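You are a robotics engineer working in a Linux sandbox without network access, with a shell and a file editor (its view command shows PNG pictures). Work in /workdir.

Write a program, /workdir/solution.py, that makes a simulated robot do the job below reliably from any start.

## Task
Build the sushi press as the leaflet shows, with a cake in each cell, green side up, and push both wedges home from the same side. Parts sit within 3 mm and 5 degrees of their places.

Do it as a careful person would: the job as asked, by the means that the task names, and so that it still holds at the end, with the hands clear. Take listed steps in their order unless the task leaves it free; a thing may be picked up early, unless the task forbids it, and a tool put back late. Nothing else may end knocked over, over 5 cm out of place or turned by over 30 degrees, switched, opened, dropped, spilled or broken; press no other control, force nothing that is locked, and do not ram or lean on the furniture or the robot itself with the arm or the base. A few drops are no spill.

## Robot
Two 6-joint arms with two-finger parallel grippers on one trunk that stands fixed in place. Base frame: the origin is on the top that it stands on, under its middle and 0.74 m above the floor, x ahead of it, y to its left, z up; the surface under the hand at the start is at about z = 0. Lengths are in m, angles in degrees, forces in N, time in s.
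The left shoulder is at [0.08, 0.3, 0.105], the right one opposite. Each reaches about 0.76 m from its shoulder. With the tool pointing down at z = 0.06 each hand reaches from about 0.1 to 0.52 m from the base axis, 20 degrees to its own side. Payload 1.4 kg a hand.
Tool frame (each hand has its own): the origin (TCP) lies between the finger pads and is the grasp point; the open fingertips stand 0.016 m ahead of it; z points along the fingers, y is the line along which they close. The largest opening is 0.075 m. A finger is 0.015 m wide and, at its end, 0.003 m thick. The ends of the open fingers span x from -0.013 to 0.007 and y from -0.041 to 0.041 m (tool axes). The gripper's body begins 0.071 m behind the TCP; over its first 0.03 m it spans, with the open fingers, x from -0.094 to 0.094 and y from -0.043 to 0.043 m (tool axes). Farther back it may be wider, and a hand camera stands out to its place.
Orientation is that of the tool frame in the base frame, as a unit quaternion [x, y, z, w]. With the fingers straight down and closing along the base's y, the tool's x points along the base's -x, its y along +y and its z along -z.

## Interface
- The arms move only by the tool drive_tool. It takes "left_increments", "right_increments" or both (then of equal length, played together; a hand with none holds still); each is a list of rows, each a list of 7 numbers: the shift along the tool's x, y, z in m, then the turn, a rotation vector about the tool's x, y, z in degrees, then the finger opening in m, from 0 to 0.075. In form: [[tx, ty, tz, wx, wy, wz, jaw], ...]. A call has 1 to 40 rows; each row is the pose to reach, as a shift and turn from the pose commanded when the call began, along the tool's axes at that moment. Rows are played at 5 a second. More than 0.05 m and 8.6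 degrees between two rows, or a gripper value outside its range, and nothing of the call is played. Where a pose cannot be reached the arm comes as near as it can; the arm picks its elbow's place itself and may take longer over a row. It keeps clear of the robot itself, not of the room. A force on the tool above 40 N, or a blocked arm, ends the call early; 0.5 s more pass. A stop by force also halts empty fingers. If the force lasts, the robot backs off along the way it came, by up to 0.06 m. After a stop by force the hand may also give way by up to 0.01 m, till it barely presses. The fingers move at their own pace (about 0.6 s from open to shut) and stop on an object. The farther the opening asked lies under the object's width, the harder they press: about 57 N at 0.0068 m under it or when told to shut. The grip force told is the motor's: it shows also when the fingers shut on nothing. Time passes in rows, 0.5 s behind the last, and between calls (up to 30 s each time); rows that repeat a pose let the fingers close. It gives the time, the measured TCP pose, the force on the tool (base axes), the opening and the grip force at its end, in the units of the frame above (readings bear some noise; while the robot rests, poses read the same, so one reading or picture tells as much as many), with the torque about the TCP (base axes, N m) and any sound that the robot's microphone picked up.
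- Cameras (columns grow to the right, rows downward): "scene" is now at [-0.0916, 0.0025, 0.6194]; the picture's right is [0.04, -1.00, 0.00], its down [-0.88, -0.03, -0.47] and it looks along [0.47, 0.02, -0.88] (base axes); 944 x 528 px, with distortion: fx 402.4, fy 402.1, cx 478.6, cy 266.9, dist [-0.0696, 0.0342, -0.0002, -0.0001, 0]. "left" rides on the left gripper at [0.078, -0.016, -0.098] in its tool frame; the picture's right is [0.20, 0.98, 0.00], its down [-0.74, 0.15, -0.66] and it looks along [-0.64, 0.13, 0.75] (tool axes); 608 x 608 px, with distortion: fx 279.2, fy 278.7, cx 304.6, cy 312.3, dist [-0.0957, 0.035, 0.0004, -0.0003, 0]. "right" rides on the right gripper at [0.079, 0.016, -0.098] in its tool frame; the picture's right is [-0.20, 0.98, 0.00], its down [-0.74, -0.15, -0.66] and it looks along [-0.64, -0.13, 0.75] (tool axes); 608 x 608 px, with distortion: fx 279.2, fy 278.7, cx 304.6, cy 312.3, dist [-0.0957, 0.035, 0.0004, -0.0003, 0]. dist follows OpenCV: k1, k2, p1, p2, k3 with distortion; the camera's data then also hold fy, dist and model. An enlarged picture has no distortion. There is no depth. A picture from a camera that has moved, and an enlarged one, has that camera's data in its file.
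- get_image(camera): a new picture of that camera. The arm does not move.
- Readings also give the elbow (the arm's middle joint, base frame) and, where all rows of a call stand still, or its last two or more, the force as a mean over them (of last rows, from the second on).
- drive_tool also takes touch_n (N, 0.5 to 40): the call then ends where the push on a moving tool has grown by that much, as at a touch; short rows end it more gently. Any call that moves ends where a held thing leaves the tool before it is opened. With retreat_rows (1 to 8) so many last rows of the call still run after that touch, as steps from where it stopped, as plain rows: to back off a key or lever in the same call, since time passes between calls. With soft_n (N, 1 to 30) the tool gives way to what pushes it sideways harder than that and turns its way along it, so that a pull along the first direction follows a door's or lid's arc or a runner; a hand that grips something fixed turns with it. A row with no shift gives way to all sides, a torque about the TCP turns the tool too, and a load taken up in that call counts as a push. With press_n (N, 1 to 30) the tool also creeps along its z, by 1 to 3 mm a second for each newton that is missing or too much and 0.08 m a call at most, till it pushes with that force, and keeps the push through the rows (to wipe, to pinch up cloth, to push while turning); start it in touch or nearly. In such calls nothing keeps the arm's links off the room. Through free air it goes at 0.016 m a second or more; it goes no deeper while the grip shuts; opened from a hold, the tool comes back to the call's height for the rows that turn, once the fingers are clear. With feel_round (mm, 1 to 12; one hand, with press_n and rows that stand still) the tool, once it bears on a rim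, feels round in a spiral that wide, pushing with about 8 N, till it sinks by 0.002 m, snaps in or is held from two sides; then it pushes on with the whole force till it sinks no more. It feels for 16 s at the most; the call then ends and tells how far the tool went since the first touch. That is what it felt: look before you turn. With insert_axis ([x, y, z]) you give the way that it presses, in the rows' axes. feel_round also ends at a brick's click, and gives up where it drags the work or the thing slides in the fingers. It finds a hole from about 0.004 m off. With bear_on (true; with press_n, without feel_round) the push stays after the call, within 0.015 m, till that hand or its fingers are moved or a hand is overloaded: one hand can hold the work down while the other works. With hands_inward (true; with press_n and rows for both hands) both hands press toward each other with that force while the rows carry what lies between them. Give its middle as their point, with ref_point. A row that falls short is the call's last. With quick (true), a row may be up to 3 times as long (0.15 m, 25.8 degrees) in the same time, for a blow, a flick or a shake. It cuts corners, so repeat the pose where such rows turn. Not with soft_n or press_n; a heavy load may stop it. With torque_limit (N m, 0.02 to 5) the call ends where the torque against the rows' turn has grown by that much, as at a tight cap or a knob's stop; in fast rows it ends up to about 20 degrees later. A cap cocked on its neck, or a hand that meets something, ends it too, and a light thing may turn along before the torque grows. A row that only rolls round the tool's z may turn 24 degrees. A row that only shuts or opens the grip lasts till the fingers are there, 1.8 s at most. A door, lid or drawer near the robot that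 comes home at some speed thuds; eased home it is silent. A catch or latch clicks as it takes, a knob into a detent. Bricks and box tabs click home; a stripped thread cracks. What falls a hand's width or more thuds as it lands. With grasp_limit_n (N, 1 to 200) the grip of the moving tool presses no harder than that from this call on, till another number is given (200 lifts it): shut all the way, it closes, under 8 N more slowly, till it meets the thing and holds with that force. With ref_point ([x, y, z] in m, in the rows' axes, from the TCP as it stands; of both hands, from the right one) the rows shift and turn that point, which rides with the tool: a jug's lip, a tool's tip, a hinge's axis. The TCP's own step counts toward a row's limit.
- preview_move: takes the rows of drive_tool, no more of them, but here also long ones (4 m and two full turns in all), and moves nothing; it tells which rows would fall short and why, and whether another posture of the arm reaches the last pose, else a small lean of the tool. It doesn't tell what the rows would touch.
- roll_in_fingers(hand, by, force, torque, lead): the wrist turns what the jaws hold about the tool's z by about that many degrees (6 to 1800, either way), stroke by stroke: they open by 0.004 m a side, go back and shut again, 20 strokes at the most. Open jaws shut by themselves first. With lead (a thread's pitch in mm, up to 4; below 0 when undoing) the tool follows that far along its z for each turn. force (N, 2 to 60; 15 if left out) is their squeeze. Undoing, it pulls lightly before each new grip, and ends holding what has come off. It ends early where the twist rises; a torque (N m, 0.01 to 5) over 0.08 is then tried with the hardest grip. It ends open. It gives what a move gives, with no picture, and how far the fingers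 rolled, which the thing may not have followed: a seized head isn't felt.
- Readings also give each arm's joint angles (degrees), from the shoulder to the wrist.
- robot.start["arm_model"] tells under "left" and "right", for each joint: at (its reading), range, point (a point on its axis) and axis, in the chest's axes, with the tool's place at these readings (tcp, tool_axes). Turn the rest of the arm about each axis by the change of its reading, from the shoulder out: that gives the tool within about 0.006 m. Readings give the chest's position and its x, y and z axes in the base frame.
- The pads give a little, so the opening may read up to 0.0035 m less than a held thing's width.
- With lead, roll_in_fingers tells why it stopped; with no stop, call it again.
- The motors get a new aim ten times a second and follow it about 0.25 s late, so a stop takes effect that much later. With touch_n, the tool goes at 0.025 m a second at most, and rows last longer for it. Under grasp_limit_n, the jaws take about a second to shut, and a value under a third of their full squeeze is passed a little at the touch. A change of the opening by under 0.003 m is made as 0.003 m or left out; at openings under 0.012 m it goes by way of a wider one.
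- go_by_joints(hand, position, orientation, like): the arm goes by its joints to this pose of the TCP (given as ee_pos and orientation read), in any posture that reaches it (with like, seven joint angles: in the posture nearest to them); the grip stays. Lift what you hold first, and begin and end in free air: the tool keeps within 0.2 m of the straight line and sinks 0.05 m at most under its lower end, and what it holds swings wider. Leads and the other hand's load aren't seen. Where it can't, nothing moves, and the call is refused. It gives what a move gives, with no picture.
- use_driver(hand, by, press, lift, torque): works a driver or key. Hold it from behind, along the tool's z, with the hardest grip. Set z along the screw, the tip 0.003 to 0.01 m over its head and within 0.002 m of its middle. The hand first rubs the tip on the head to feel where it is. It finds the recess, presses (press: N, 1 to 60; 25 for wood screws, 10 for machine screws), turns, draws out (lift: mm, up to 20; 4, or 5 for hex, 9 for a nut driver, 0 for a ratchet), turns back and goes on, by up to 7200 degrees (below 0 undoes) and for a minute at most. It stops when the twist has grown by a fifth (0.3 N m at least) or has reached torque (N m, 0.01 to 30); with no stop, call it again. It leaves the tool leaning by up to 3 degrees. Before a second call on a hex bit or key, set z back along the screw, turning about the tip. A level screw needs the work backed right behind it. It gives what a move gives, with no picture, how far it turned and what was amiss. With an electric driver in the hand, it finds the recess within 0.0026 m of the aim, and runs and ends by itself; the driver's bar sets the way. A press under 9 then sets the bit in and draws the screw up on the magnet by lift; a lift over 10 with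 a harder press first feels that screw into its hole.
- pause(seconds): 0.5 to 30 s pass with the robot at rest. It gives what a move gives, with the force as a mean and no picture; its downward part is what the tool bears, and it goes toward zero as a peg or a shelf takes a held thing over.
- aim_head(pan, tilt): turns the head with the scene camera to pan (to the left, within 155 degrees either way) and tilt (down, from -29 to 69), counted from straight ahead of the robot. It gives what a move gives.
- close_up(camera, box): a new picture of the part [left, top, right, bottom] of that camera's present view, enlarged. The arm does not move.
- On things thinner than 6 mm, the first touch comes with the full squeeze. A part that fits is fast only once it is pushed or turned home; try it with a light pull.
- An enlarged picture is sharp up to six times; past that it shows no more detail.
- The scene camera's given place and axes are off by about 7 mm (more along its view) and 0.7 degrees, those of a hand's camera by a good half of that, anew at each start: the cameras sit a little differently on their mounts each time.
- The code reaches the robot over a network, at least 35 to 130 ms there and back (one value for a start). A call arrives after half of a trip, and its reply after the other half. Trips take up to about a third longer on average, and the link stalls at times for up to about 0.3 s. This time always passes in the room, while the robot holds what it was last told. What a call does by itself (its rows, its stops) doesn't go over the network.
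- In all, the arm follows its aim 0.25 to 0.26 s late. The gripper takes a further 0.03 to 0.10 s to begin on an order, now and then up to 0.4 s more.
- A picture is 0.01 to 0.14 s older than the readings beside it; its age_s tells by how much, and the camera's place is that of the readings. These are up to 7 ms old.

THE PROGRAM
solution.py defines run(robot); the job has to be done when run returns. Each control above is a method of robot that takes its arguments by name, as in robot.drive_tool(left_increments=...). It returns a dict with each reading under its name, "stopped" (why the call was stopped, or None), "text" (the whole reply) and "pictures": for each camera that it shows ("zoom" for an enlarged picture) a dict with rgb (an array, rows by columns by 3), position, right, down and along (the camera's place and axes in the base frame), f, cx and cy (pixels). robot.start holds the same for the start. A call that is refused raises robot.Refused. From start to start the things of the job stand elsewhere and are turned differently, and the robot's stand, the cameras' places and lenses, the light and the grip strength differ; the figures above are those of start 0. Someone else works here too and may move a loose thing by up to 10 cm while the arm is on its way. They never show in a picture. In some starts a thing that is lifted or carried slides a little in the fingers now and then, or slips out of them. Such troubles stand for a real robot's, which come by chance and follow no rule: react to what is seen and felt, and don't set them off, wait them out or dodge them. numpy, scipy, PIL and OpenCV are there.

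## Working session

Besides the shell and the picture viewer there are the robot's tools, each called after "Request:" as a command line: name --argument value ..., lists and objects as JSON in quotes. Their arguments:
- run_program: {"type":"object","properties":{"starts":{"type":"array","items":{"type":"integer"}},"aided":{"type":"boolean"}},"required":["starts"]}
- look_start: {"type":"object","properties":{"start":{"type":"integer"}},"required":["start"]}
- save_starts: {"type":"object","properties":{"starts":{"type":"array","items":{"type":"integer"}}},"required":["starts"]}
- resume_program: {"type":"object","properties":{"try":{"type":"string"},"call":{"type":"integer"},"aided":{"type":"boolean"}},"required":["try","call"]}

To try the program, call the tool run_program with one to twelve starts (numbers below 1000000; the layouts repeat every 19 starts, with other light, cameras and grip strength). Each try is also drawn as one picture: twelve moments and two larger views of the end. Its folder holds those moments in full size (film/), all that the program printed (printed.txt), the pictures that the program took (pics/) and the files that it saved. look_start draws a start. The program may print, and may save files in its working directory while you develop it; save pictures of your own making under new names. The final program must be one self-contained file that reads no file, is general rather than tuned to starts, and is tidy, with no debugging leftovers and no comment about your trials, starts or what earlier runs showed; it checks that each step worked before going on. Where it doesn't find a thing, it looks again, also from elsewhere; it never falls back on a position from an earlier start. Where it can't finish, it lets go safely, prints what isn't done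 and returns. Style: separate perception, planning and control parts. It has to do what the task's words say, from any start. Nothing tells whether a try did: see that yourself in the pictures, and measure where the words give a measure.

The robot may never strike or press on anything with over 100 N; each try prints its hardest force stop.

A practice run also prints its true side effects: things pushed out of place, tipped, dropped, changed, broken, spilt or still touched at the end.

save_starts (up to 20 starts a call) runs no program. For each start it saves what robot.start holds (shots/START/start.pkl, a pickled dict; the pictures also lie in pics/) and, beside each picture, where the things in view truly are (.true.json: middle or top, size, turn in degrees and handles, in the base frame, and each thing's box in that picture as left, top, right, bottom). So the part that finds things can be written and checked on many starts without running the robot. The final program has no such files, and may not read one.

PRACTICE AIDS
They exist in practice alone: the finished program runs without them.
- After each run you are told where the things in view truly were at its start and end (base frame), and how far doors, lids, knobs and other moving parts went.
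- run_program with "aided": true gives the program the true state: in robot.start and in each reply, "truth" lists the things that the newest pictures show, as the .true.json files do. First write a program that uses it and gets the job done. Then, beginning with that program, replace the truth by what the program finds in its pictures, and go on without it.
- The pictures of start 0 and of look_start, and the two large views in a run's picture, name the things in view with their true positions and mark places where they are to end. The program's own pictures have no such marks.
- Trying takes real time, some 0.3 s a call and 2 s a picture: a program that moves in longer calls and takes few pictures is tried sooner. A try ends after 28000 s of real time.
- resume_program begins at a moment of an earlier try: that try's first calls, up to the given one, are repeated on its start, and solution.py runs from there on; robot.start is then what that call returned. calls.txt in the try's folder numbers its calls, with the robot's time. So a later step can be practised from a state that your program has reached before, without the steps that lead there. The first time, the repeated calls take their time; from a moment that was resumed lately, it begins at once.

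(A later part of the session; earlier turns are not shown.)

Request:
run_program --starts '[79,82,85,86,88,89,92,93,94,95,87,81]' --aided true

```text
start 79: the program ran to its end; ended at 1033 s after 568 calls; force stops 0; side effects: none; picture: runs/061_start79/film.png
truly, at the start (base frame, m): sushi press base middle [0.375, 0.01, 0.07], turned -90.0 degrees; long mould wall middle [0.265, 0.312, 0.03], turned -90.0 degrees; thick end wall middle [0.554, 0.351, 0.019], turned 136.0 degrees; thin divider middle [0.423, 0.342, 0.027], turned 0.0 degrees; long mould wall middle [0.323, 0.312, 0.03], turned -90.0 degrees; thick end wall middle [0.209, 0.101, 0.019], turned 85.0 degrees; thin divider middle [0.423, 0.282, 0.027], turned 0.0 degrees; knotweed sushi cake middle [0.161, -0.188, 0.02], turned 12.0 degrees; knotweed sushi cake middle [0.47, -0.332, 0.023], turned 85.0 degrees; knotweed sushi cake middle [0.396, -0.361, 0.023], turned -4.0 degrees; pressing lid middle [0.321, -0.3, 0.027], turned -97.0 degrees; cross bar middle [0.293, -0.482, 0.007], turned 179.0 degrees; wedge middle [0.249, 0.018, 0.01], turned -72.0 degrees; sushi mould board middle [0.365, 0.312, 0.008], turned -90.0 degrees; sushi cake board middle [0.33, -0.308, 0.004], turned -91.0 degrees; sushi press leaflet middle [0.624, 0.02, 0.133], turned -87.0 degrees
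truly, at the end (base frame, m): sushi press base middle [0.375, 0.01, 0.07], turned -90.0 degrees; long mould wall middle [0.408, 0.01, 0.044], turned 90.0 degrees; thick end wall middle [0.375, 0.096, 0.047], turned 180.0 degrees; thin divider middle [0.375, -0.017, 0.047], turned 0.0 degrees; long mould wall middle [0.342, 0.011, 0.044], turned 90.0 degrees; thick end wall middle [0.375, -0.076, 0.047], turned 0.0 degrees; thin divider middle [0.375, 0.038, 0.047], turned 0.0 degrees; pressing lid middle [0.374, 0.01, 0.077], turned -90.0 degrees; cross bar middle [0.375, 0.011, 0.103], turned -90.0 degrees; wedge middle [0.371, -0.112, 0.12], turned -90.0 degrees; wedge middle [0.371, 0.132, 0.12], turned -90.0 degrees; blue tea bowl middle [0.027, -0.72, 0.023], turned -90.0 degrees; blue tea bowl middle [0.123, -0.688, 0.023], turned -90.0 degrees; side-handled teapot middle [0.078, -0.803, 0.031], turned -90.0 degrees; teapot lid middle [0.023, -0.905, 0.014], turned -90.0 degrees; ringed tea tray middle [0.25, -0.795, 0.006], turned -90.0 degrees
The press is built.
JUDGE OK wedges 0.2 0.2

start 82: the program ran to its end; ended at 1158 s after 636 calls; force stops 0; side effects: none; picture: runs/061_start82/film.png
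truly, at the start (base frame, m): sushi press base middle [0.375, -0.04, 0.07], turned -90.0 degrees; long mould wall middle [0.285, 0.267, 0.03], turned -84.0 degrees; thick end wall middle [0.169, 0.342, 0.019], turned -130.0 degrees; thin divider middle [0.439, 0.313, 0.027], turned 6.0 degrees; long mould wall middle [0.343, 0.273, 0.03], turned -84.0 degrees; thick end wall middle [0.254, 0.054, 0.019], turned -90.0 degrees; thin divider middle [0.445, 0.253, 0.027], turned 6.0 degrees; knotweed sushi cake middle [0.141, -0.132, 0.015], turned -119.0 degrees; knotweed sushi cake middle [0.485, -0.258, 0.023], turned 176.0 degrees; knotweed sushi cake middle [0.263, -0.537, 0.015], turned -102.0 degrees; pressing lid middle [0.353, -0.298, 0.027], turned -91.0 degrees; cross bar middle [0.373, -0.445, 0.015], turned -1.0 degrees; wedge middle [0.265, -0.134, 0.01], turned 46.0 degrees; wedge middle [0.466, -0.123, 0.01], turned -177.0 degrees; sushi mould board middle [0.385, 0.277, 0.008], turned -84.0 degrees; sushi cake board middle [0.375, -0.337, 0.004], turned -91.0 degrees
truly, at the end (base frame, m): sushi press base middle [0.375, -0.04, 0.07], turned -90.0 degrees; long mould wall middle [0.342, -0.04, 0.044], turned 90.0 degrees; thick end wall middle [0.375, 0.046, 0.047], turned 180.0 degrees; thin divider middle [0.374, -0.068, 0.047], turned 0.0 degrees; long mould wall middle [0.408, -0.04, 0.044], turned -90.0 degrees; thick end wall middle [0.375, -0.126, 0.047], turned 180.0 degrees; thin divider middle [0.375, -0.012, 0.047], turned 0.0 degrees; pressing lid middle [0.375, -0.039, 0.077], turned -90.0 degrees; cross bar middle [0.375, -0.04, 0.103], turned 90.0 degrees; wedge middle [0.37, -0.162, 0.12], turned -89.0 degrees; wedge middle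 [0.371, 0.082, 0.12], turned -90.0 degrees; blue tea bowl middle [0.027, -0.77, 0.023], turned -90.0 degrees; blue tea bowl middle [0.123, -0.738, 0.023], turned -90.0 degrees; side-handled teapot middle [0.078, -0.853, 0.031], turned -90.0 degrees; teapot lid middle [0.023, -0.955, 0.014], turned -90.0 degrees
The far long wall: the long wall did not come up with the fingers.
The right cake: the cake did not come up with the fingers.
The press is built.
JUDGE OK wedges 0.2 -0.8

start 85: the program ran to its end; ended at 1459 s after 777 calls; force stops 0; side effects: none; picture: runs/061_start85/film.png
truly, at the start (base frame, m): sushi press base middle [0.378, -0.033, 0.07], turned -97.0 degrees; long mould wall middle [0.266, 0.284, 0.03], turned -93.0 degrees; thick end wall middle [0.406, 0.435, 0.005], turned 175.0 degrees; thin divider middle [0.426, 0.305, 0.027], turned -3.0 degrees; long mould wall middle [0.324, 0.281, 0.03], turned -93.0 degrees; thick end wall middle [0.225, 0.064, 0.019], turned 21.0 degrees; thin divider middle [0.422, 0.245, 0.027], turned -3.0 degrees; knotweed sushi cake middle [0.255, -0.135, 0.015], turned 169.0 degrees; knotweed sushi cake middle [0.27, -0.338, 0.023], turned 78.0 degrees; knotweed sushi cake middle [0.138, -0.141, 0.015], turned 126.0 degrees; pressing lid middle [0.351, -0.295, 0.027], turned -91.0 degrees; cross bar middle [0.304, -0.545, 0.007], turned -173.0 degrees; wedge middle [0.494, -0.29, 0.018], turned 95.0 degrees; wedge middle [0.464, -0.365, 0.018], turned 135.0 degrees; sushi mould board middle [0.366, 0.278, 0.008], turned -93.0 degrees; sushi cake board middle [0.372, -0.333, 0.004], turned -91.0 degrees
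truly, at the end (base frame, m): sushi press base middle [0.378, -0.033, 0.07], turned -97.0 degrees; long mould wall middle [0.41, -0.037, 0.044], turned -97.0 degrees; thick end wall middle [0.367, -0.118, 0.047], turned -7.0 degrees; thin divider middle [0.381, -0.005, 0.047], turned -7.0 degrees; long mould wall middle [0.345, -0.029, 0.044], turned 83.0 degrees; thick end wall middle [0.388, 0.053, 0.047], turned -7.0 degrees; thin divider middle [0.374, -0.061, 0.047], turned -7.0 degrees; pressing lid middle [0.377, -0.032, 0.077], turned -97.0 degrees; cross bar middle [0.378, -0.032, 0.103], turned -97.0 degrees; wedge middle [0.389, 0.089, 0.12], turned -97.0 degrees; wedge middle [0.358, -0.153, 0.12], turned -98.0 degrees; blue tea bowl middle [0.027, -0.77, 0.023], turned -90.0 degrees; blue tea bowl middle [0.123, -0.738, 0.023], turned -90.0 degrees; side-handled teapot middle [0.078, -0.853, 0.031], turned -90.0 degrees; teapot lid middle [0.023, -0.955, 0.014], turned -90.0 degrees; ringed tea tray middle [0.25, -0.845, 0.006], turned -90.0 degrees
The right cake stuck short of its place.
The right cake stuck short of its place.
The press is built.
JUDGE OK wedges 0.3 -1.0

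start 86: the program ran to its end; ended at 1093 s after 602 calls; force stops 0; side effects: none; picture: runs/061_start86/film.png
truly, at the start (base frame, m): sushi press base middle [0.375, -0.14, 0.07], turned -90.0 degrees; long mould wall middle [0.265, 0.162, 0.03], turned -90.0 degrees; thick end wall middle [0.346, 0.386, 0.019], turned -3.0 degrees; thin divider middle [0.423, 0.192, 0.027], turned 0.0 degrees; long mould wall middle [0.323, 0.162, 0.03], turned -90.0 degrees; thick end wall middle [0.238, 0.159, 0.027], turned 95.0 degrees; thin divider middle [0.423, 0.132, 0.027], turned 0.0 degrees; knotweed sushi cake middle [0.221, -0.068, 0.015], turned 37.0 degrees; knotweed sushi cake middle [0.207, -0.251, 0.015], turned 107.0 degrees; knotweed sushi cake middle [0.074, -0.467, 0.015], turned 22.0 degrees; pressing lid middle [0.343, -0.404, 0.027], turned -90.0 degrees; cross bar middle [0.48, -0.62, 0.007], turned -145.0 degrees; wedge middle [0.43, -0.395, 0.018], turned -105.0 degrees; wedge middle [0.53, -0.299, 0.007], turned -83.0 degrees; sushi mould board middle [0.365, 0.162, 0.008], turned -90.0 degrees; sushi cake board middle [0.365, -0.442, 0.004], turned -90.0 degrees
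truly, at the end (base frame, m): sushi press base middle [0.375, -0.14, 0.07], turned -90.0 degrees; long mould wall middle [0.342, -0.14, 0.044], turned -90.0 degrees; thick end wall middle [0.375, -0.054, 0.047], turned 0.0 degrees; thin divider middle [0.375, -0.112, 0.047], turned 0.0 degrees; long mould wall middle [0.408, -0.14, 0.044], turned -90.0 degrees; thick end wall middle [0.376, -0.226, 0.047], turned 0.0 degrees; thin divider middle [0.376, -0.168, 0.047], turned 0.0 degrees; pressing lid middle [0.376, -0.141, 0.077], turned -90.0 degrees; cross bar middle [0.375, -0.141, 0.103], turned -90.0 degrees; wedge middle [0.371, -0.262, 0.12], turned -89.0 degrees; wedge middle [0.37, -0.018, 0.12], turned -90.0 degrees; blue tea bowl middle [0.027, -0.87, 0.023], turned -90.0 degrees; blue tea bowl middle [0.123, -0.838, 0.023], turned -90.0 degrees; sushi cake board middle [0.365, -0.442, 0.004], turned -90.0 degrees
The press is built.
JUDGE OK wedges -0.8 0.2

start 88: the program ran to its end; ended at 1219 s after 681 calls; force stops 0; side effects: none; picture: runs/061_start88/film.png
truly, at the start (base frame, m): sushi press base middle [0.379, -0.094, 0.07], turned -77.0 degrees; long mould wall middle [0.291, 0.202, 0.03], turned -89.0 degrees; thick end wall middle [0.553, 0.247, 0.023], turned -138.0 degrees; thin divider middle [0.449, 0.235, 0.027], turned 1.0 degrees; long mould wall middle [0.349, 0.203, 0.03], turned -89.0 degrees; thick end wall middle [0.246, 0.007, 0.019], turned 118.0 degrees; thin divider middle [0.45, 0.175, 0.027], turned 1.0 degrees; knotweed sushi cake middle [0.209, -0.205, 0.015], turned 1.0 degrees; knotweed sushi cake middle [0.276, -0.379, 0.023], turned -92.0 degrees; knotweed sushi cake middle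 [0.426, -0.587, 0.015], turned 58.0 degrees; pressing lid middle [0.343, -0.354, 0.027], turned -90.0 degrees; cross bar middle [0.365, -0.5, 0.015], turned 0.0 degrees; wedge middle [0.419, -0.301, 0.018], turned 149.0 degrees; wedge middle [0.497, -0.272, 0.018], turned 172.0 degrees; sushi mould board middle [0.391, 0.204, 0.008], turned -89.0 degrees; sushi cake board middle [0.365, -0.392, 0.004], turned -90.0 degrees
truly, at the end (base frame, m): sushi press base middle [0.379, -0.094, 0.07], turned -77.0 degrees; long mould wall middle [0.347, -0.101, 0.044], turned 103.0 degrees; thick end wall middle [0.359, -0.01, 0.047], turned -167.0 degrees; thin divider middle [0.372, -0.066, 0.047], turned 13.0 degrees; long mould wall middle [0.411, -0.085, 0.044], turned -77.0 degrees; thick end wall middle [0.399, -0.177, 0.047], turned 13.0 degrees; thin divider middle [0.385, -0.12, 0.047], turned 13.0 degrees; pressing lid middle [0.38, -0.092, 0.077], turned 103.0 degrees; cross bar middle [0.38, -0.094, 0.103], turned -76.0 degrees; wedge middle [0.403, -0.213, 0.12], turned -77.0 degrees; wedge middle [0.346, 0.024, 0.12], turned -76.0 degrees; blue tea bowl middle [0.027, -0.82, 0.023], turned -90.0 degrees; blue tea bowl middle [0.123, -0.788, 0.023], turned -90.0 degrees; side-handled teapot middle [0.078, -0.903, 0.031], turned -90.0 degrees
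The near long wall: the long wall has slipped from the fingers.
The left end wall stuck short of its place.
The press is built.
JUDGE OK wedges -1.4 0.9

start 89: the program ran to its end; ended at 965 s after 547 calls; force stops 0; side effects: none; picture: runs/061_start89/film.png
truly, at the start (base frame, m): sushi press base middle [0.375, -0.24, 0.07], turned -90.0 degrees; long mould wall middle [0.287, 0.052, 0.03], turned -87.0 degrees; thick end wall middle [0.153, 0.138, 0.019], turned 31.0 degrees; thin divider middle [0.444, 0.09, 0.027], turned 3.0 degrees; long mould wall middle [0.345, 0.055, 0.03], turned -87.0 degrees; thick end wall middle [0.209, -0.172, 0.019], turned -77.0 degrees; thin divider middle [0.447, 0.03, 0.027], turned 3.0 degrees; knotweed sushi cake middle [0.486, -0.319, 0.015], turned -117.0 degrees; knotweed sushi cake middle [0.266, -0.241, 0.015], turned -87.0 degrees; knotweed sushi cake middle [0.229, -0.564, 0.023], turned -83.0 degrees; pressing lid middle [0.346, -0.519, 0.027], turned 101.0 degrees; cross bar middle [0.38, -0.694, 0.013], turned 16.0 degrees; wedge middle [0.484, -0.172, 0.01], turned 33.0 degrees; wedge middle [0.114, -0.641, 0.01], turned 96.0 degrees; sushi press leaflet middle [0.641, -0.227, 0.133], turned -90.0 degrees; sushi mould board middle [0.387, 0.057, 0.008], turned -87.0 degrees
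truly, at the end (base frame, m): sushi press base middle [0.375, -0.24, 0.07], turned -90.0 degrees; long mould wall middle [0.342, -0.24, 0.044], turned -90.0 degrees; thick end wall middle [0.375, -0.154, 0.047], turned 0.0 degrees; thin divider middle [0.376, -0.268, 0.047], turned 0.0 degrees; long mould wall middle [0.408, -0.24, 0.044], turned 90.0 degrees; thick end wall middle [0.375, -0.326, 0.047], turned -180.0 degrees; thin divider middle [0.375, -0.213, 0.047], turned 0.0 degrees; pressing lid middle [0.375, -0.24, 0.077], turned -90.0 degrees; cross bar middle [0.375, -0.24, 0.103], turned 90.0 degrees; wedge middle [0.371, -0.362, 0.12], turned -91.0 degrees; wedge middle [0.371, -0.118, 0.12], turned -91.0 degrees; sushi cake board middle [0.365, -0.542, 0.004], turned -90.0 degrees; blue tea bowl middle [0.123, -0.938, 0.023], turned -90.0 degrees; blue tea bowl middle [0.027, -0.97, 0.023], turned -90.0 degrees
The press is built.
JUDGE OK wedges 0.2 0.2

start 92: the program ran to its end; ended at 1215 s after 640 calls; force stops 0; side effects: sushi cake1 broken; picture: runs/061_start92/film.png
truly, at the start (base frame, m): sushi press base middle [0.327, -0.038, 0.07], turned -89.0 degrees; long mould wall middle [0.229, 0.27, 0.03], turned -88.0 degrees; thick end wall middle [0.344, 0.421, 0.025], turned -76.0 degrees; thin divider middle [0.386, 0.306, 0.027], turned 2.0 degrees; long mould wall middle [0.287, 0.272, 0.03], turned -88.0 degrees; thick end wall middle [0.216, -0.077, 0.019], turned -75.0 degrees; thin divider middle [0.388, 0.246, 0.027], turned 2.0 degrees; knotweed sushi cake middle [0.435, -0.195, 0.02], turned 161.0 degrees; knotweed sushi cake middle [0.105, -0.161, 0.015], turned -133.0 degrees; knotweed sushi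 cake middle [0.383, -0.27, 0.023], turned 2.0 degrees; pressing lid middle [0.299, -0.33, 0.027], turned -104.0 degrees; cross bar middle [0.315, -0.45, 0.015], turned 0.0 degrees; wedge middle [0.295, -0.53, 0.01], turned -80.0 degrees; wedge middle [0.068, -0.463, 0.01], turned 61.0 degrees; sushi mould board middle [0.329, 0.273, 0.008], turned -88.0 degrees; sushi cake board middle [0.315, -0.342, 0.004], turned -90.0 degrees
truly, at the end (base frame, m): sushi press base middle [0.327, -0.038, 0.07], turned -89.0 degrees; long mould wall middle [0.361, -0.037, 0.044], turned -89.0 degrees; thick end wall middle [0.326, 0.048, 0.047], turned 1.0 degrees; thin divider middle [0.328, -0.066, 0.047], turned 1.0 degrees; long mould wall middle [0.294, -0.038, 0.044], turned 91.0 degrees; thick end wall middle [0.329, -0.124, 0.047], turned -179.0 degrees; thin divider middle [0.327, -0.009, 0.047], turned 1.0 degrees; knotweed sushi cake middle [0.326, -0.094, 0.043], turned -90.0 degrees; knotweed sushi cake middle [0.33, -0.038, 0.043], turned 90.0 degrees; pressing lid middle [0.328, -0.037, 0.077], turned -89.0 degrees; cross bar middle [0.327, -0.039, 0.103], turned 91.0 degrees; wedge middle [0.325, -0.16, 0.12], turned -89.0 degrees; wedge middle [0.32, 0.084, 0.12], turned -89.0 degrees; blue tea bowl middle [0.073, -0.738, 0.023], turned -90.0 degrees; side-handled teapot middle [0.028, -0.853, 0.031], turned -90.0 degrees; ringed tea tray middle [0.2, -0.845, 0.006], turned -90.0 degrees
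The left divider stuck short of its place.
The right cake: the fingers did not close on the cake as they should.
The right cake: the fingers met something on their way to the cake.
The right cake: the fingers met something on their way to the cake.
The right cake: the cake has slipped from the fingers.
The right cake: a pose is beyond the reach of the right arm.
The right cake: the cake has slipped from the fingers.
The press is built.
JUDGE OK wedges -0.6 0.1

start 93: the program ran to its end; ended at 1314 s after 696 calls; force stops 0; side effects: none; picture: runs/061_start93/film.png
truly, at the start (base frame, m): sushi press base middle [0.328, -0.036, 0.07], turned -89.0 degrees; long mould wall middle [0.225, 0.268, 0.03], turned -91.0 degrees; thick end wall middle [0.442, 0.371, 0.027], turned 118.0 degrees; thin divider middle [0.384, 0.294, 0.027], turned -1.0 degrees; long mould wall middle [0.283, 0.267, 0.03], turned -91.0 degrees; thick end wall middle [0.303, 0.442, 0.005], turned -144.0 degrees; thin divider middle [0.383, 0.234, 0.027], turned -1.0 degrees; knotweed sushi cake middle [0.138, -0.232, 0.019], turned -30.0 degrees; knotweed sushi cake middle [0.209, -0.129, 0.015], turned 133.0 degrees; knotweed sushi cake middle [0.428, -0.227, 0.023], turned -101.0 degrees; pressing lid middle [0.293, -0.304, 0.027], turned -90.0 degrees; cross bar middle [0.315, -0.45, 0.015], turned 0.0 degrees; wedge middle [0.289, -0.515, 0.01], turned -106.0 degrees; wedge middle [0.465, -0.354, 0.018], turned -152.0 degrees; sushi cake board middle [0.315, -0.342, 0.004], turned -90.0 degrees; sushi mould board middle [0.325, 0.266, 0.008], turned -91.0 degrees
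truly, at the end (base frame, m): sushi press base middle [0.328, -0.036, 0.07], turned -89.0 degrees; long mould wall middle [0.361, -0.036, 0.044], turned -89.0 degrees; thick end wall middle [0.326, 0.05, 0.047], turned 1.0 degrees; thin divider middle [0.327, -0.008, 0.047], turned 1.0 degrees; long mould wall middle [0.295, -0.036, 0.044], turned 91.0 degrees; thick end wall middle [0.329, -0.122, 0.047], turned 1.0 degrees; thin divider middle [0.329, -0.064, 0.047], turned 1.0 degrees; knotweed sushi cake middle [0.329, -0.092, 0.043], turned 91.0 degrees; knotweed sushi cake middle [0.329, -0.036, 0.043], turned -89.0 degrees; pressing lid middle [0.328, -0.035, 0.077], turned -89.0 degrees; cross bar middle [0.328, -0.036, 0.103], turned 90.0 degrees; wedge middle [0.324, -0.158, 0.12], turned -90.0 degrees; wedge middle [0.322, 0.086, 0.12], turned -89.0 degrees; blue tea bowl middle [0.073, -0.738, 0.023], turned -90.0 degrees; side-handled teapot middle [0.028, -0.853, 0.031], turned -90.0 degrees; sushi cake board middle [0.315, -0.342, 0.004], turned -90.0 degrees
The right cake: the fingers met something on their way to the cake.
The press is built.
JUDGE OK wedges 0.4 -1.9

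start 94: the program ran to its end; ended at 1000 s after 575 calls; force stops 0; side effects: none; picture: runs/061_start94/film.png
truly, at the start (base frame, m): sushi press base middle [0.377, -0.033, 0.07], turned -87.0 degrees; long mould wall middle [0.266, 0.296, 0.03], turned -93.0 degrees; thick end wall middle [0.432, 0.404, 0.027], turned 1.0 degrees; thin divider middle [0.426, 0.316, 0.027], turned -3.0 degrees; long mould wall middle [0.324, 0.292, 0.03], turned -93.0 degrees; thick end wall middle [0.487, 0.118, 0.023], turned -77.0 degrees; thin divider middle [0.422, 0.257, 0.027], turned -3.0 degrees; knotweed sushi cake middle [0.201, -0.101, 0.015], turned -82.0 degrees; knotweed sushi cake middle [0.257, -0.326, 0.023], turned -92.0 degrees; knotweed sushi cake middle [0.147, -0.191, 0.015], turned 143.0 degrees; pressing lid middle [0.343, -0.304, 0.027], turned -90.0 degrees; cross bar middle [0.279, -0.519, 0.007], turned 155.0 degrees; wedge middle [0.486, -0.136, 0.01], turned 54.0 degrees; wedge middle [0.473, -0.347, 0.018], turned -123.0 degrees; sushi mould board middle [0.366, 0.29, 0.008], turned -93.0 degrees; sushi cake board middle [0.365, -0.342, 0.004], turned -90.0 degrees
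truly, at the end (base frame, m): sushi press base middle [0.377, -0.033, 0.07], turned -87.0 degrees; long mould wall middle [0.344, -0.034, 0.044], turned 93.0 degrees; thick end wall middle [0.372, 0.053, 0.047], turned 3.0 degrees; thin divider middle [0.375, -0.004, 0.047], turned 3.0 degrees; long mould wall middle [0.41, -0.031, 0.044], turned -87.0 degrees; thick end wall middle [0.382, -0.118, 0.047], turned 3.0 degrees; thin divider middle [0.379, -0.06, 0.047], turned 3.0 degrees; pressing lid middle [0.378, -0.032, 0.077], turned -87.0 degrees; cross bar middle [0.377, -0.033, 0.103], turned -87.0 degrees; wedge middle [0.366, 0.089, 0.12], turned -86.0 degrees; wedge middle [0.38, -0.154, 0.12], turned -87.0 degrees; blue tea bowl middle [0.027, -0.77, 0.023], turned -90.0 degrees; blue tea bowl middle [0.123, -0.738, 0.023], turned -90.0 degrees; side-handled teapot middle [0.078, -0.853, 0.031], turned -90.0 degrees; ringed tea tray middle [0.25, -0.845, 0.006], turned -90.0 degrees
The press is built.
JUDGE OK wedges -0.3 0.9

start 95: the program ran to its end; ended at 1317 s after 686 calls; force stops 0; side effects: none; picture: runs/061_start95/film.png
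truly, at the start (base frame, m): sushi press base middle [0.328, 0.007, 0.07], turned -85.0 degrees; long mould wall middle [0.208, 0.323, 0.03], turned -89.0 degrees; thick end wall middle [0.151, 0.34, 0.005], turned -98.0 degrees; thin divider middle [0.366, 0.355, 0.027], turned 1.0 degrees; long mould wall middle [0.266, 0.324, 0.03], turned -89.0 degrees; thick end wall middle [0.505, 0.342, 0.019], turned 73.0 degrees; thin divider middle [0.367, 0.295, 0.027], turned 1.0 degrees; knotweed sushi cake middle [0.211, -0.082, 0.015], turned -108.0 degrees; knotweed sushi cake middle [0.177, -0.329, 0.023], turned -164.0 degrees; knotweed sushi cake middle [0.228, -0.48, 0.015], turned 92.0 degrees; pressing lid middle [0.301, -0.252, 0.027], turned -92.0 degrees; cross bar middle [0.318, -0.399, 0.015], turned -2.0 degrees; wedge middle [0.438, -0.075, 0.01], turned 171.0 degrees; wedge middle [0.232, -0.2, 0.018], turned 128.0 degrees; sushi cake board middle [0.322, -0.291, 0.004], turned -92.0 degrees; sushi mould board middle [0.308, 0.325, 0.008], turned -89.0 degrees
truly, at the end (base frame, m): sushi press base middle [0.328, 0.007, 0.07], turned -85.0 degrees; long mould wall middle [0.295, 0.004, 0.044], turned 95.0 degrees; thick end wall middle [0.335, -0.078, 0.047], turned -175.0 degrees; thin divider middle [0.329, -0.02, 0.047], turned 5.0 degrees; long mould wall middle [0.36, 0.01, 0.044], turned 95.0 degrees; thick end wall middle [0.321, 0.093, 0.047], turned 5.0 degrees; thin divider middle [0.325, 0.035, 0.047], turned 5.0 degrees; knotweed sushi cake middle [0.333, -0.048, 0.043], turned -84.0 degrees; pressing lid middle [0.327, 0.007, 0.077], turned -85.0 degrees; cross bar middle [0.328, 0.007, 0.103], turned 95.0 degrees; wedge middle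 [0.313, 0.129, 0.12], turned -85.0 degrees; wedge middle [0.333, -0.115, 0.12], turned -85.0 degrees; blue tea bowl middle [-0.023, -0.72, 0.023], turned -90.0 degrees; blue tea bowl middle [0.073, -0.688, 0.023], turned -90.0 degrees; side-handled teapot middle [0.028, -0.803, 0.031], turned -90.0 degrees; ringed tea tray middle [0.2, -0.795, 0.006], turned -90.0 degrees
The left cake stuck short of its place.
The press is built.
JUDGE OK wedges -0.1 -1.4

start 87: the program ran to its end; ended at 1141 s after 794 calls; force stops 0; side effects: none; picture: runs/061_start87/film.png
truly, at the start (base frame, m): sushi press base middle [0.375, 0.06, 0.07], turned -90.0 degrees; long mould wall middle [0.264, 0.355, 0.03], turned -91.0 degrees; thick end wall middle [0.34, 0.561, 0.019], turned -39.0 degrees; thin divider middle [0.423, 0.382, 0.027], turned -1.0 degrees; long mould wall middle [0.322, 0.354, 0.03], turned -91.0 degrees; thick end wall middle [0.48, 0.246, 0.027], turned 60.0 degrees; thin divider middle [0.422, 0.322, 0.027], turned -1.0 degrees; knotweed sushi cake middle [0.248, -0.108, 0.022], turned 16.0 degrees; knotweed sushi cake middle [0.219, 0.131, 0.015], turned 165.0 degrees; knotweed sushi cake middle [0.359, -0.459, 0.015], turned -170.0 degrees; pressing lid middle [0.346, -0.177, 0.027], turned -96.0 degrees; cross bar middle [0.365, -0.35, 0.015], turned 0.0 degrees; wedge middle [0.53, -0.266, 0.015], turned -46.0 degrees; wedge middle [0.429, -0.404, 0.01], turned -92.0 degrees; sushi cake board middle [0.365, -0.242, 0.004], turned -90.0 degrees; sushi mould board middle [0.364, 0.353, 0.008], turned -91.0 degrees
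truly, at the end (base frame, m): sushi press base middle [0.379, -0.103, 0.07], turned -87.0 degrees; long mould wall middle [0.412, -0.101, 0.044], turned -86.0 degrees; thick end wall middle [0.373, -0.017, 0.047], turned -177.0 degrees; thin divider middle [0.381, -0.131, 0.047], turned 3.0 degrees; long mould wall middle [0.346, -0.105, 0.044], turned 93.0 degrees; thick end wall middle [0.384, -0.189, 0.047], turned 3.0 degrees; thin divider middle [0.377, -0.075, 0.047], turned 3.0 degrees; pressing lid middle [0.379, -0.102, 0.077], turned -86.0 degrees; cross bar middle [0.378, -0.103, 0.103], turned 94.0 degrees; wedge middle [0.355, 0.017, 0.12], turned -83.0 degrees; wedge middle [0.23, 0.013, 0.01], turned -59.0 degrees; blue tea bowl middle [0.027, -0.67, 0.023], turned -90.0 degrees; blue tea bowl middle [0.123, -0.638, 0.023], turned -90.0 degrees; side-handled teapot middle [0.078, -0.753, 0.031], turned -90.0 degrees; teapot lid middle [0.023, -0.855, 0.014], turned -90.0 degrees; copper tea caddy middle [0.123, -0.868, 0.034], turned -90.0 degrees
The left end wall stuck short of its place.
The left end wall stuck short of its place.
The left end wall stuck short of its place.
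The left end wall stuck short of its place.
The left end wall stuck short of its place.
The left end wall stuck short of its place.
The right wedge stuck short of its place.
The right wedge: the press is not to be seen.
The right wedge: the press is not to be seen.
The right wedge: the press is not to be seen.
The right wedge: the press is not to be seen.
The right wedge: the press is not to be seen.
The right wedge: the press is not to be seen.
The right wedge: the press is not to be seen.
The right wedge: the press is not to be seen.
The right wedge: the press is not to be seen.
The right wedge: the press is not to be seen.
The right wedge: the press is not to be seen.
The right wedge: the press is not to be seen.
The right wedge: the press is not to be seen.
The right wedge: the press is not to be seen.
The right wedge: the press is not to be seen.
The right wedge: the press is not to be seen.
The right wedge: the press is not to be seen.
The right wedge: the press is not to be seen.
The right wedge: the press is not to be seen.
The right wedge: the press is not to be seen.
The right wedge: the press is not to be seen.
The right wedge: the press is not to be seen.
The right wedge: the press is not to be seen.
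The right wedge: the press is not to be seen.
The right wedge: the press is not to be seen.
The right wedge: the press is not to be seen.
The right wedge: the press is not to be seen.
The right wedge: the press is not to be seen.
Not in place: left wedge, right wedge.
JUDGE FAIL left wedge [  1. -13.   0.] t8; right wedge [-243.  -13.    0.] t8 wedges -13.4 -13.4 {'sushi press base': [4.0, -163.0, 0.0], 'sushi cake board': [33.0, -131.0, 0.0]}

start 81: the program ran to its end; ended at 962 s after 533 calls; force stops 0; side effects: none; picture: runs/061_start81/film.png
truly, at the start (base frame, m): sushi press base middle [0.376, -0.03, 0.07], turned -88.0 degrees; long mould wall middle [0.266, 0.27, 0.03], turned -79.0 degrees; thick end wall middle [0.434, 0.419, 0.027], turned 175.0 degrees; thin divider middle [0.415, 0.329, 0.027], turned 11.0 degrees; long mould wall middle [0.323, 0.281, 0.03], turned -79.0 degrees; thick end wall middle [0.471, 0.309, 0.027], turned 5.0 degrees; thin divider middle [0.426, 0.271, 0.027], turned 11.0 degrees; knotweed sushi cake middle [0.235, -0.287, 0.023], turned -28.0 degrees; knotweed sushi cake middle [0.257, -0.161, 0.015], turned -61.0 degrees; knotweed sushi cake middle [0.275, -0.377, 0.023], turned 95.0 degrees; pressing lid middle [0.358, -0.276, 0.027], turned 82.0 degrees; cross bar middle [0.172, -0.461, 0.013], turned -4.0 degrees; wedge middle [0.484, -0.458, 0.018], turned -122.0 degrees; wedge middle [0.464, -0.301, 0.018], turned 82.0 degrees; sushi mould board middle [0.364, 0.289, 0.008], turned -79.0 degrees; sushi cake board middle [0.365, -0.342, 0.004], turned -90.0 degrees
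truly, at the end (base frame, m): sushi press base middle [0.376, -0.029, 0.07], turned -88.0 degrees; long mould wall middle [0.343, -0.031, 0.044], turned -88.0 degrees; thick end wall middle [0.38, -0.116, 0.047], turned -178.0 degrees; thin divider middle [0.377, -0.058, 0.047], turned 2.0 degrees; long mould wall middle [0.409, -0.029, 0.044], turned -88.0 degrees; thick end wall middle [0.373, 0.056, 0.047], turned 2.0 degrees; thin divider middle [0.376, -0.002, 0.047], turned 2.0 degrees; knotweed sushi cake middle [0.376, -0.029, 0.043], turned 92.0 degrees; pressing lid middle [0.377, -0.03, 0.077], turned 92.0 degrees; cross bar middle [0.376, -0.029, 0.103], turned 92.0 degrees; wedge middle [0.376, -0.151, 0.12], turned -89.0 degrees; wedge middle [0.368, 0.092, 0.12], turned -87.0 degrees; blue tea bowl middle [0.027, -0.77, 0.023], turned -90.0 degrees; blue tea bowl middle [0.123, -0.738, 0.023], turned -90.0 degrees; side-handled teapot middle [0.078, -0.853, 0.031], turned -90.0 degrees; ringed tea tray middle [0.25, -0.845, 0.006], turned -90.0 degrees
The press is built.
JUDGE OK wedges 0.5 -0.0
```

```bash
cd /workdir; grep "!!\|PICK\|PUT" runs/061_start87/dev.txt | cut -c1-170 | grep -v "not to be seen" | head -70
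```

```text
 260   16 #10 PICK far long wall left w10 tilt 0  jaw 28 g0.6 c0.0 drop None at [320.5 357.1  47.8] 
 351  108 #40 PUT left w10 tilt 0  jaw 26 g0.0 c0.0 drop None at [161.1  57.6  39.9]
 376  134 #53 PICK far long wall left w10 tilt 0  jaw 28 g1.8 c0.0 drop None at [262.9 410.6  48. ] 
 391  150 #65 PUT left w10 tilt 0  jaw 20 g0.0 c0.4 drop 0.0 at [408.3 117.5  62.7]
 413  168 #77 PICK near long wall left w10 tilt 0  jaw 28 g0.6 c0.0 drop None at [160.6  57.8  40. ] 
 427  183 #91 PUT left w10 tilt 0  jaw 20 g0.0 c0.1 drop 0.0 at [343.   60.4  61.9]
 468  198 #102 PICK left end wall left w10 tilt 15 cam-low jaw 28 g1.7 c0.0 drop None at [299.1 591.1  34.3] 
 494  228 #117 PUT left w10 tilt 15 cam-low jaw 20 g0.0 c2.4 drop 0.0 at [422.  149.   62.5]
 529  251 #132 !! The left end wall stuck short of its place.
 546  258 #140 !! The left end wall stuck short of its place.
 561  265 #148 !! The left end wall stuck short of its place.
 585  273 #158 !! The left end wall stuck short of its place.
 604  282 #168 !! The left end wall stuck short of its place.
 625  291 #178 !! The left end wall stuck short of its place.
 657  293 #181 PUT left w10 tilt 27 cam-low jaw 26 g0.0 c0.0 drop None at [172.  -30.8  32.4]
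 691  318 #191 PICK left end wall left w10 tilt 15 cam-low jaw 28 g1.7 c0.0 drop None at [171.6 -30.2  34.3] 
 708  334 #205 PUT left w10 tilt 15 cam-low jaw 20 g0.0 c2.7 drop 0.008 at [421.8 149.2  69.7]
 751  366 #227 PICK right end wall left w10 tilt 29 cam-low jaw 28 g2.7 c0.8 drop None at [452.4 204.3  54.5] 
 772  385 #242 PUT left w10 tilt 29 cam-low jaw 20 g0.0 c2.0 drop 0.004 at [324.4 -23.7  76.6]
 806  407 #260 PICK left divider left w6 tilt 15 cam-low jaw 24 g0.6 c0.0 drop None at [413.  324.9  41.8] 
 826  425 #274 PUT left w6 tilt 15 cam-low jaw 16 g0.0 c0.1 drop 0.0 at [368.3  90.6  62.4]
 854  447 #291 PICK right divider left w6 tilt 15 cam-low jaw 24 g0.6 c0.0 drop None at [413.4 385.   41.6] 
 871  464 #305 PUT left w6 tilt 15 cam-low jaw 16 g0.0 c0.1 drop 0.0 at [368.3  34.5  61.9]
 914  486 #321 PICK middle cake left w45 tilt 32 cam-low jaw 63 g1.8 c0.0 drop None at [ 250.  -102.1   37.8] 
 934  508 #335 PUT left w45 tilt 14 cam-low jaw 55 g0.0 c1.3 drop 0.031 at [375.7  62.4  88.6]
 987  532 #352 PICK left cake left w50 tilt 0  jaw 68 g1.6 c0.0 drop None at [220.8 131.5  29.8] 
1011  557 #369 PUT left w50 tilt 0  jaw 60 g0.0 c1.7 drop 0.028 at [375.2 116.8  86. ]
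1064  577 #383 PICK right cake right w45 tilt 15 cam-low jaw 63 g1.9 c0.0 drop None at [ 366.9 -456.4   30. ] 
1209  689 #428 PUT right w45 tilt 15 cam-low jaw 49 g0.0 c2.4 drop 0.031 at [376.4   7.   88.6]
1266  711 #443 PICK lid right w16 tilt 29 cam-low jaw 42 g1.4 c0.0 drop None at [ 348.4 -204.    50.5] 
1289  734 #456 PUT right w16 tilt 30 cam-low jaw 26 g0.0 c1.7 drop 0.0 at [376.1  33.5 101.7]
1330  760 #473 PICK bar right w30 tilt 30 cam-low jaw 48 g1.1 c0.5 drop None at [ 345.4 -348.1   28.9] 
1358  780 #487 PUT right w30 tilt 30 cam-low jaw 40 g0.0 c0.4 drop 0.0 at [375.9  37.4 117.5]
1457  817 #510 PICK left wedge right w14 tilt 23 cam-low jaw 32 g0.6 c0.2 drop None at [ 523.  -278.3   27.4] 
1477  838 #524 PUT right w14 tilt 29 cam-low jaw 30 g0.0 c1.0 drop None at [210.   21.1  20.1]
1493  860 #535 PICK left wedge left w14 tilt 15 cam-low jaw 32 g0.7 c0.4 drop None at [208.8  22.6  21. ] 
1521  896 #554 PUT left w14 tilt 15 cam-low jaw 24 g0.0 c0.1 drop 0.0035 at [340.8 184.2 130.8]
1555  918 #571 PICK right wedge right w14 tilt 15 cam-low jaw 32 g0.7 c0.4 drop None at [ 411.1 -400.9   21.1] 
1571  944 #586 PUT right w14 tilt 16 cam-low jaw 24 g0.0 c0.1 drop 0.0035 at [343.6 -59.7 131.4]
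1587  963 #598 !! The right wedge stuck short of its place.
1588  963 #599 !! TRUE MOVE sushi press base [-6.  0.  0.]
1593  964 #601 !! TRUE MOVE sushi press base [-12.   1.   0.]
1604  967 #605 !! TRUE MOVE sushi press base [-6. -5.  0.]
1608  971 #606 !! TRUE MOVE sushi press base [  28. -159.    0.]
1608  971 #606 !! TRUE MOVE sushi cake board [  33. -131.    0.]
1915 1141 #793 !! Not in place: left wedge, right wedge.
1916 1141 #794 !! JUDGE FAIL left wedge [  1. -13.   0.] t8; right wedge [-243.  -13.    0.] t8 wedges -13.4 -13.4 {'sushi press base': [4.0, -163.0, 0.0], 'sushi cake bo
```

```bash
cd /workdir; grep "!!\|PICK\|PUT" runs/061_start92/dev.txt | cut -c1-170 | sed -n 13,60p
```

```text
 757  503 #248 PUT left w6 tilt 15 cam-low jaw 16 g0.0 c1.1 drop 0.0 at [312.2 -67.2  60.9]
 805  530 #267 PICK middle cake right w50 tilt 0  jaw 68 g1.6 c0.0 drop None at [ 384.4 -271.1   37.4] 
 835  574 #288 PUT right w50 tilt 1  jaw 60 g0.0 c1.2 drop 0.031 at [327.1 -38.4  88.5]
 883  594 #302 PICK left cake right w45 tilt 6  jaw 63 g1.8 c0.0 drop None at [ 435.4 -193.8   35.5] 
 905  615 #314 PUT right w45 tilt 15 cam-low jaw 49 g0.0 c2.7 drop 0.031 at [327.9  17.4  89.1]
 954  637 #328 PICK right cake right w50 tilt 0  jaw 68 g2.1 c1.3 drop None at [ 106.4 -159.3   33. ] 
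 969  668 #345 !! The right cake: the fingers did not close on the cake as they should.
 988  679 #353 PICK right cake right w45 tilt 0  jaw 63 g2.5 c0.5 drop None at [ 113.3 -170.1   29.9] 
1002  708 #363 !! The right cake: the fingers met something on their way to the cake.
1026  723 #371 PICK right cake right w45 tilt 1  jaw 57 g1.0 c1.6 drop None at [ 102.6 -159.9   23.8] 
1038  745 #381 !! The right cake: the fingers met something on their way to the cake.
1062  755 #389 PICK right cake right w50 tilt 0  jaw 68 g2.8 c1.4 drop None at [  93.1 -168.2   32.8] 
1076  781 #401 !! The right cake: the cake has slipped from the fingers.
1110  796 #411 PICK right cake right w50 tilt 0  jaw 68 g3.0 c0.3 drop None at [ 108.2 -147.1   26.8] 
1139  828 #425 PUT right w50 tilt 3  jaw 60 g0.0 c1.3 drop 0.031 at [328.  -77.6  87.6]
1151  836 #429 PUT right w50 tilt 7 cam-high jaw 60 g0.0 c1.0 drop 0.028 at [327.7 -76.5  87.5]
1169  842 #434 !! The right cake: a pose is beyond the reach of the right arm.
1181  854 #438 !! The right cake: the cake has slipped from the fingers.
1203  864 #447 PICK right cake right w45 tilt 0  jaw 63 g2.2 c0.0 drop None at [ 425.6 -350.6   34.9] 
1232  890 #461 PUT right w45 tilt 0  jaw 49 g0.0 c2.5 drop 0.028 at [314.1 -94.8  84.1]
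1284  911 #476 PICK lid right w16 tilt 15 cam-low jaw 42 g1.1 c0.0 drop None at [ 298.3 -331.9   53. ] 
1307  935 #488 PUT right w16 tilt 15 cam-low jaw 26 g0.0 c0.3 drop 0.0 at [327.3 -39.1 104.7]
1342  956 #502 PICK bar right w30 tilt 15 cam-low jaw 48 g0.9 c0.5 drop None at [ 312.4 -450.8   29. ] 
1363  977 #516 PUT right w30 tilt 15 cam-low jaw 40 g0.0 c0.7 drop 0.0 at [327.7 -40.9 116.7]
1415 1002 #531 PICK left wedge right w14 tilt 31 cam-high jaw 32 g0.8 c0.4 drop None at [  89.8 -479.6   19.7] 
1435 1026 #544 PUT right w14 tilt 30 cam-high jaw 24 g0.0 c0.7 drop 0.0035 at [290.   82.5 130.9]
1481 1060 #564 PICK right wedge right w14 tilt 15 cam-low jaw 32 g0.7 c0.2 drop None at [ 270.2 -535.    22. ] 
1510 1087 #578 PUT right w14 tilt 16 cam-low jaw 24 g0.0 c0.2 drop 0.0035 at [ 296.7 -161.3  130.9]
1596 1215 #639 !! The press is built.
1597 1215 #640 !! JUDGE OK wedges -0.6 0.1 
```

```bash
cd /workdir; awk '{n=substr($3,2)+0} n>=586 && n<=612' runs/061_start87/dev.txt | cut -c1-210 | head -70; ls runs/061_start87/ov | awk -F_ '$1>=586 && $1<=606' | tr '\n' ' '
```

```text
1571  944 #586     check False 0.66/2863 [0. 0. 0. 0. 0. 0.]
1571  944 #586 PUT right w14 tilt 16 cam-low jaw 24 g0.0 c0.1 drop 0.0035 at [343.6 -59.7 131.4]
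1577  951 #589     held True 0.80/77 moved [ 0.   0.  -0.  -0.  -0.   0.1] w 13.2 err [ 3.7  1.1 -1.1] yaw -89/-90 tilt 0/1
1579  954 #592     held True 0.79/76 moved [-0.1 -0.1  0.1  0.  -0.1 -0.1] w 13.2 err [ 3.4  1.3 -2.1] yaw -89/-90 tilt 0/1
1580  954 #592     press right True 0.63/451 cam moved [-1.   0.7  2.4  0.2  0.3  0.4] mount [-2.8 -0.1  3.1] sd [0.5 0.7 0.6]
1581  954 #593       drive right 2 [ 1.6  0.8 -1.7] {'touch_n': 8.0} F [-0.6 -1.1 -0.7] w 13.2   
1581  956 #593     feel_to left 0.5 [-0.2 -0.4  0.2] 0.3 deg
1581  956 #594       drive right 4 [-19.1  -0.7   6.2] {'touch_n': 5.0} F [-1.3 -0.5 -0.7] w 13.2   
1581  958 #594     feel_to left 2.1 [-1.6 -1.2 -0.4] 0.2 deg
1583  958 #595     held True 0.80/71 moved [-0.  -0.   0.   0.   0.   0.1] w 13.2 err [ 6.3  0.1 -2.7] yaw -90/-90 tilt 0/1
1584  958 #595     pushed True 0.67/357 wedge by [ 0.5  0.8 -0.9]
1585  958 #596       drive right 3 [1.  0.5 2.1] {'touch_n': 5.0} F [1.2 1.7 0.4] w 13.2   
1585  960 #596     feel_to left 0.8 [-0.5 -0.7 -0. ] 0.6 deg
1586  960 #597       drive right 3 [-13.9  -0.5   4.4] {'touch_n': 5.0} F [ 1.3  1.7 -0.9] w 13.2 stopped in row 2 (right hand): the force on the tool changed by as muc  
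1587  962 #598       drive right 3 [-14.1   0.3   4. ] {'touch_n': 8.0} F [-2.5 -0.5 -3. ] w 13.2   
1587  963 #598     feel_to left 7.2 [-6.8 -2.5 -0.3] 1.2 deg
1587  963 #598 !! The right wedge stuck short of its place.
1588  963 #599 !! TRUE MOVE sushi press base [-6.  0.  0.]
1591  964 #600     check moved True 0.66/2373 [-0.2 -5.2 -0.  -0.  -0.  -2.9]
1593  964 #601 !! TRUE MOVE sushi press base [-12.   1.   0.]
1601  967 #604 !! The right wedge: the press is not to be seen.
1604  967 #605 !! TRUE MOVE sushi press base [-6. -5.  0.]
1608  971 #606 !! TRUE MOVE sushi press base [  28. -159.    0.]
1608  971 #606 !! TRUE MOVE sushi cake board [  33. -131.    0.]
589_165_held.jpg 592_166_held.jpg 592_167_press.jpg 595_168_held.jpg 595_169_pushed.jpg 
```

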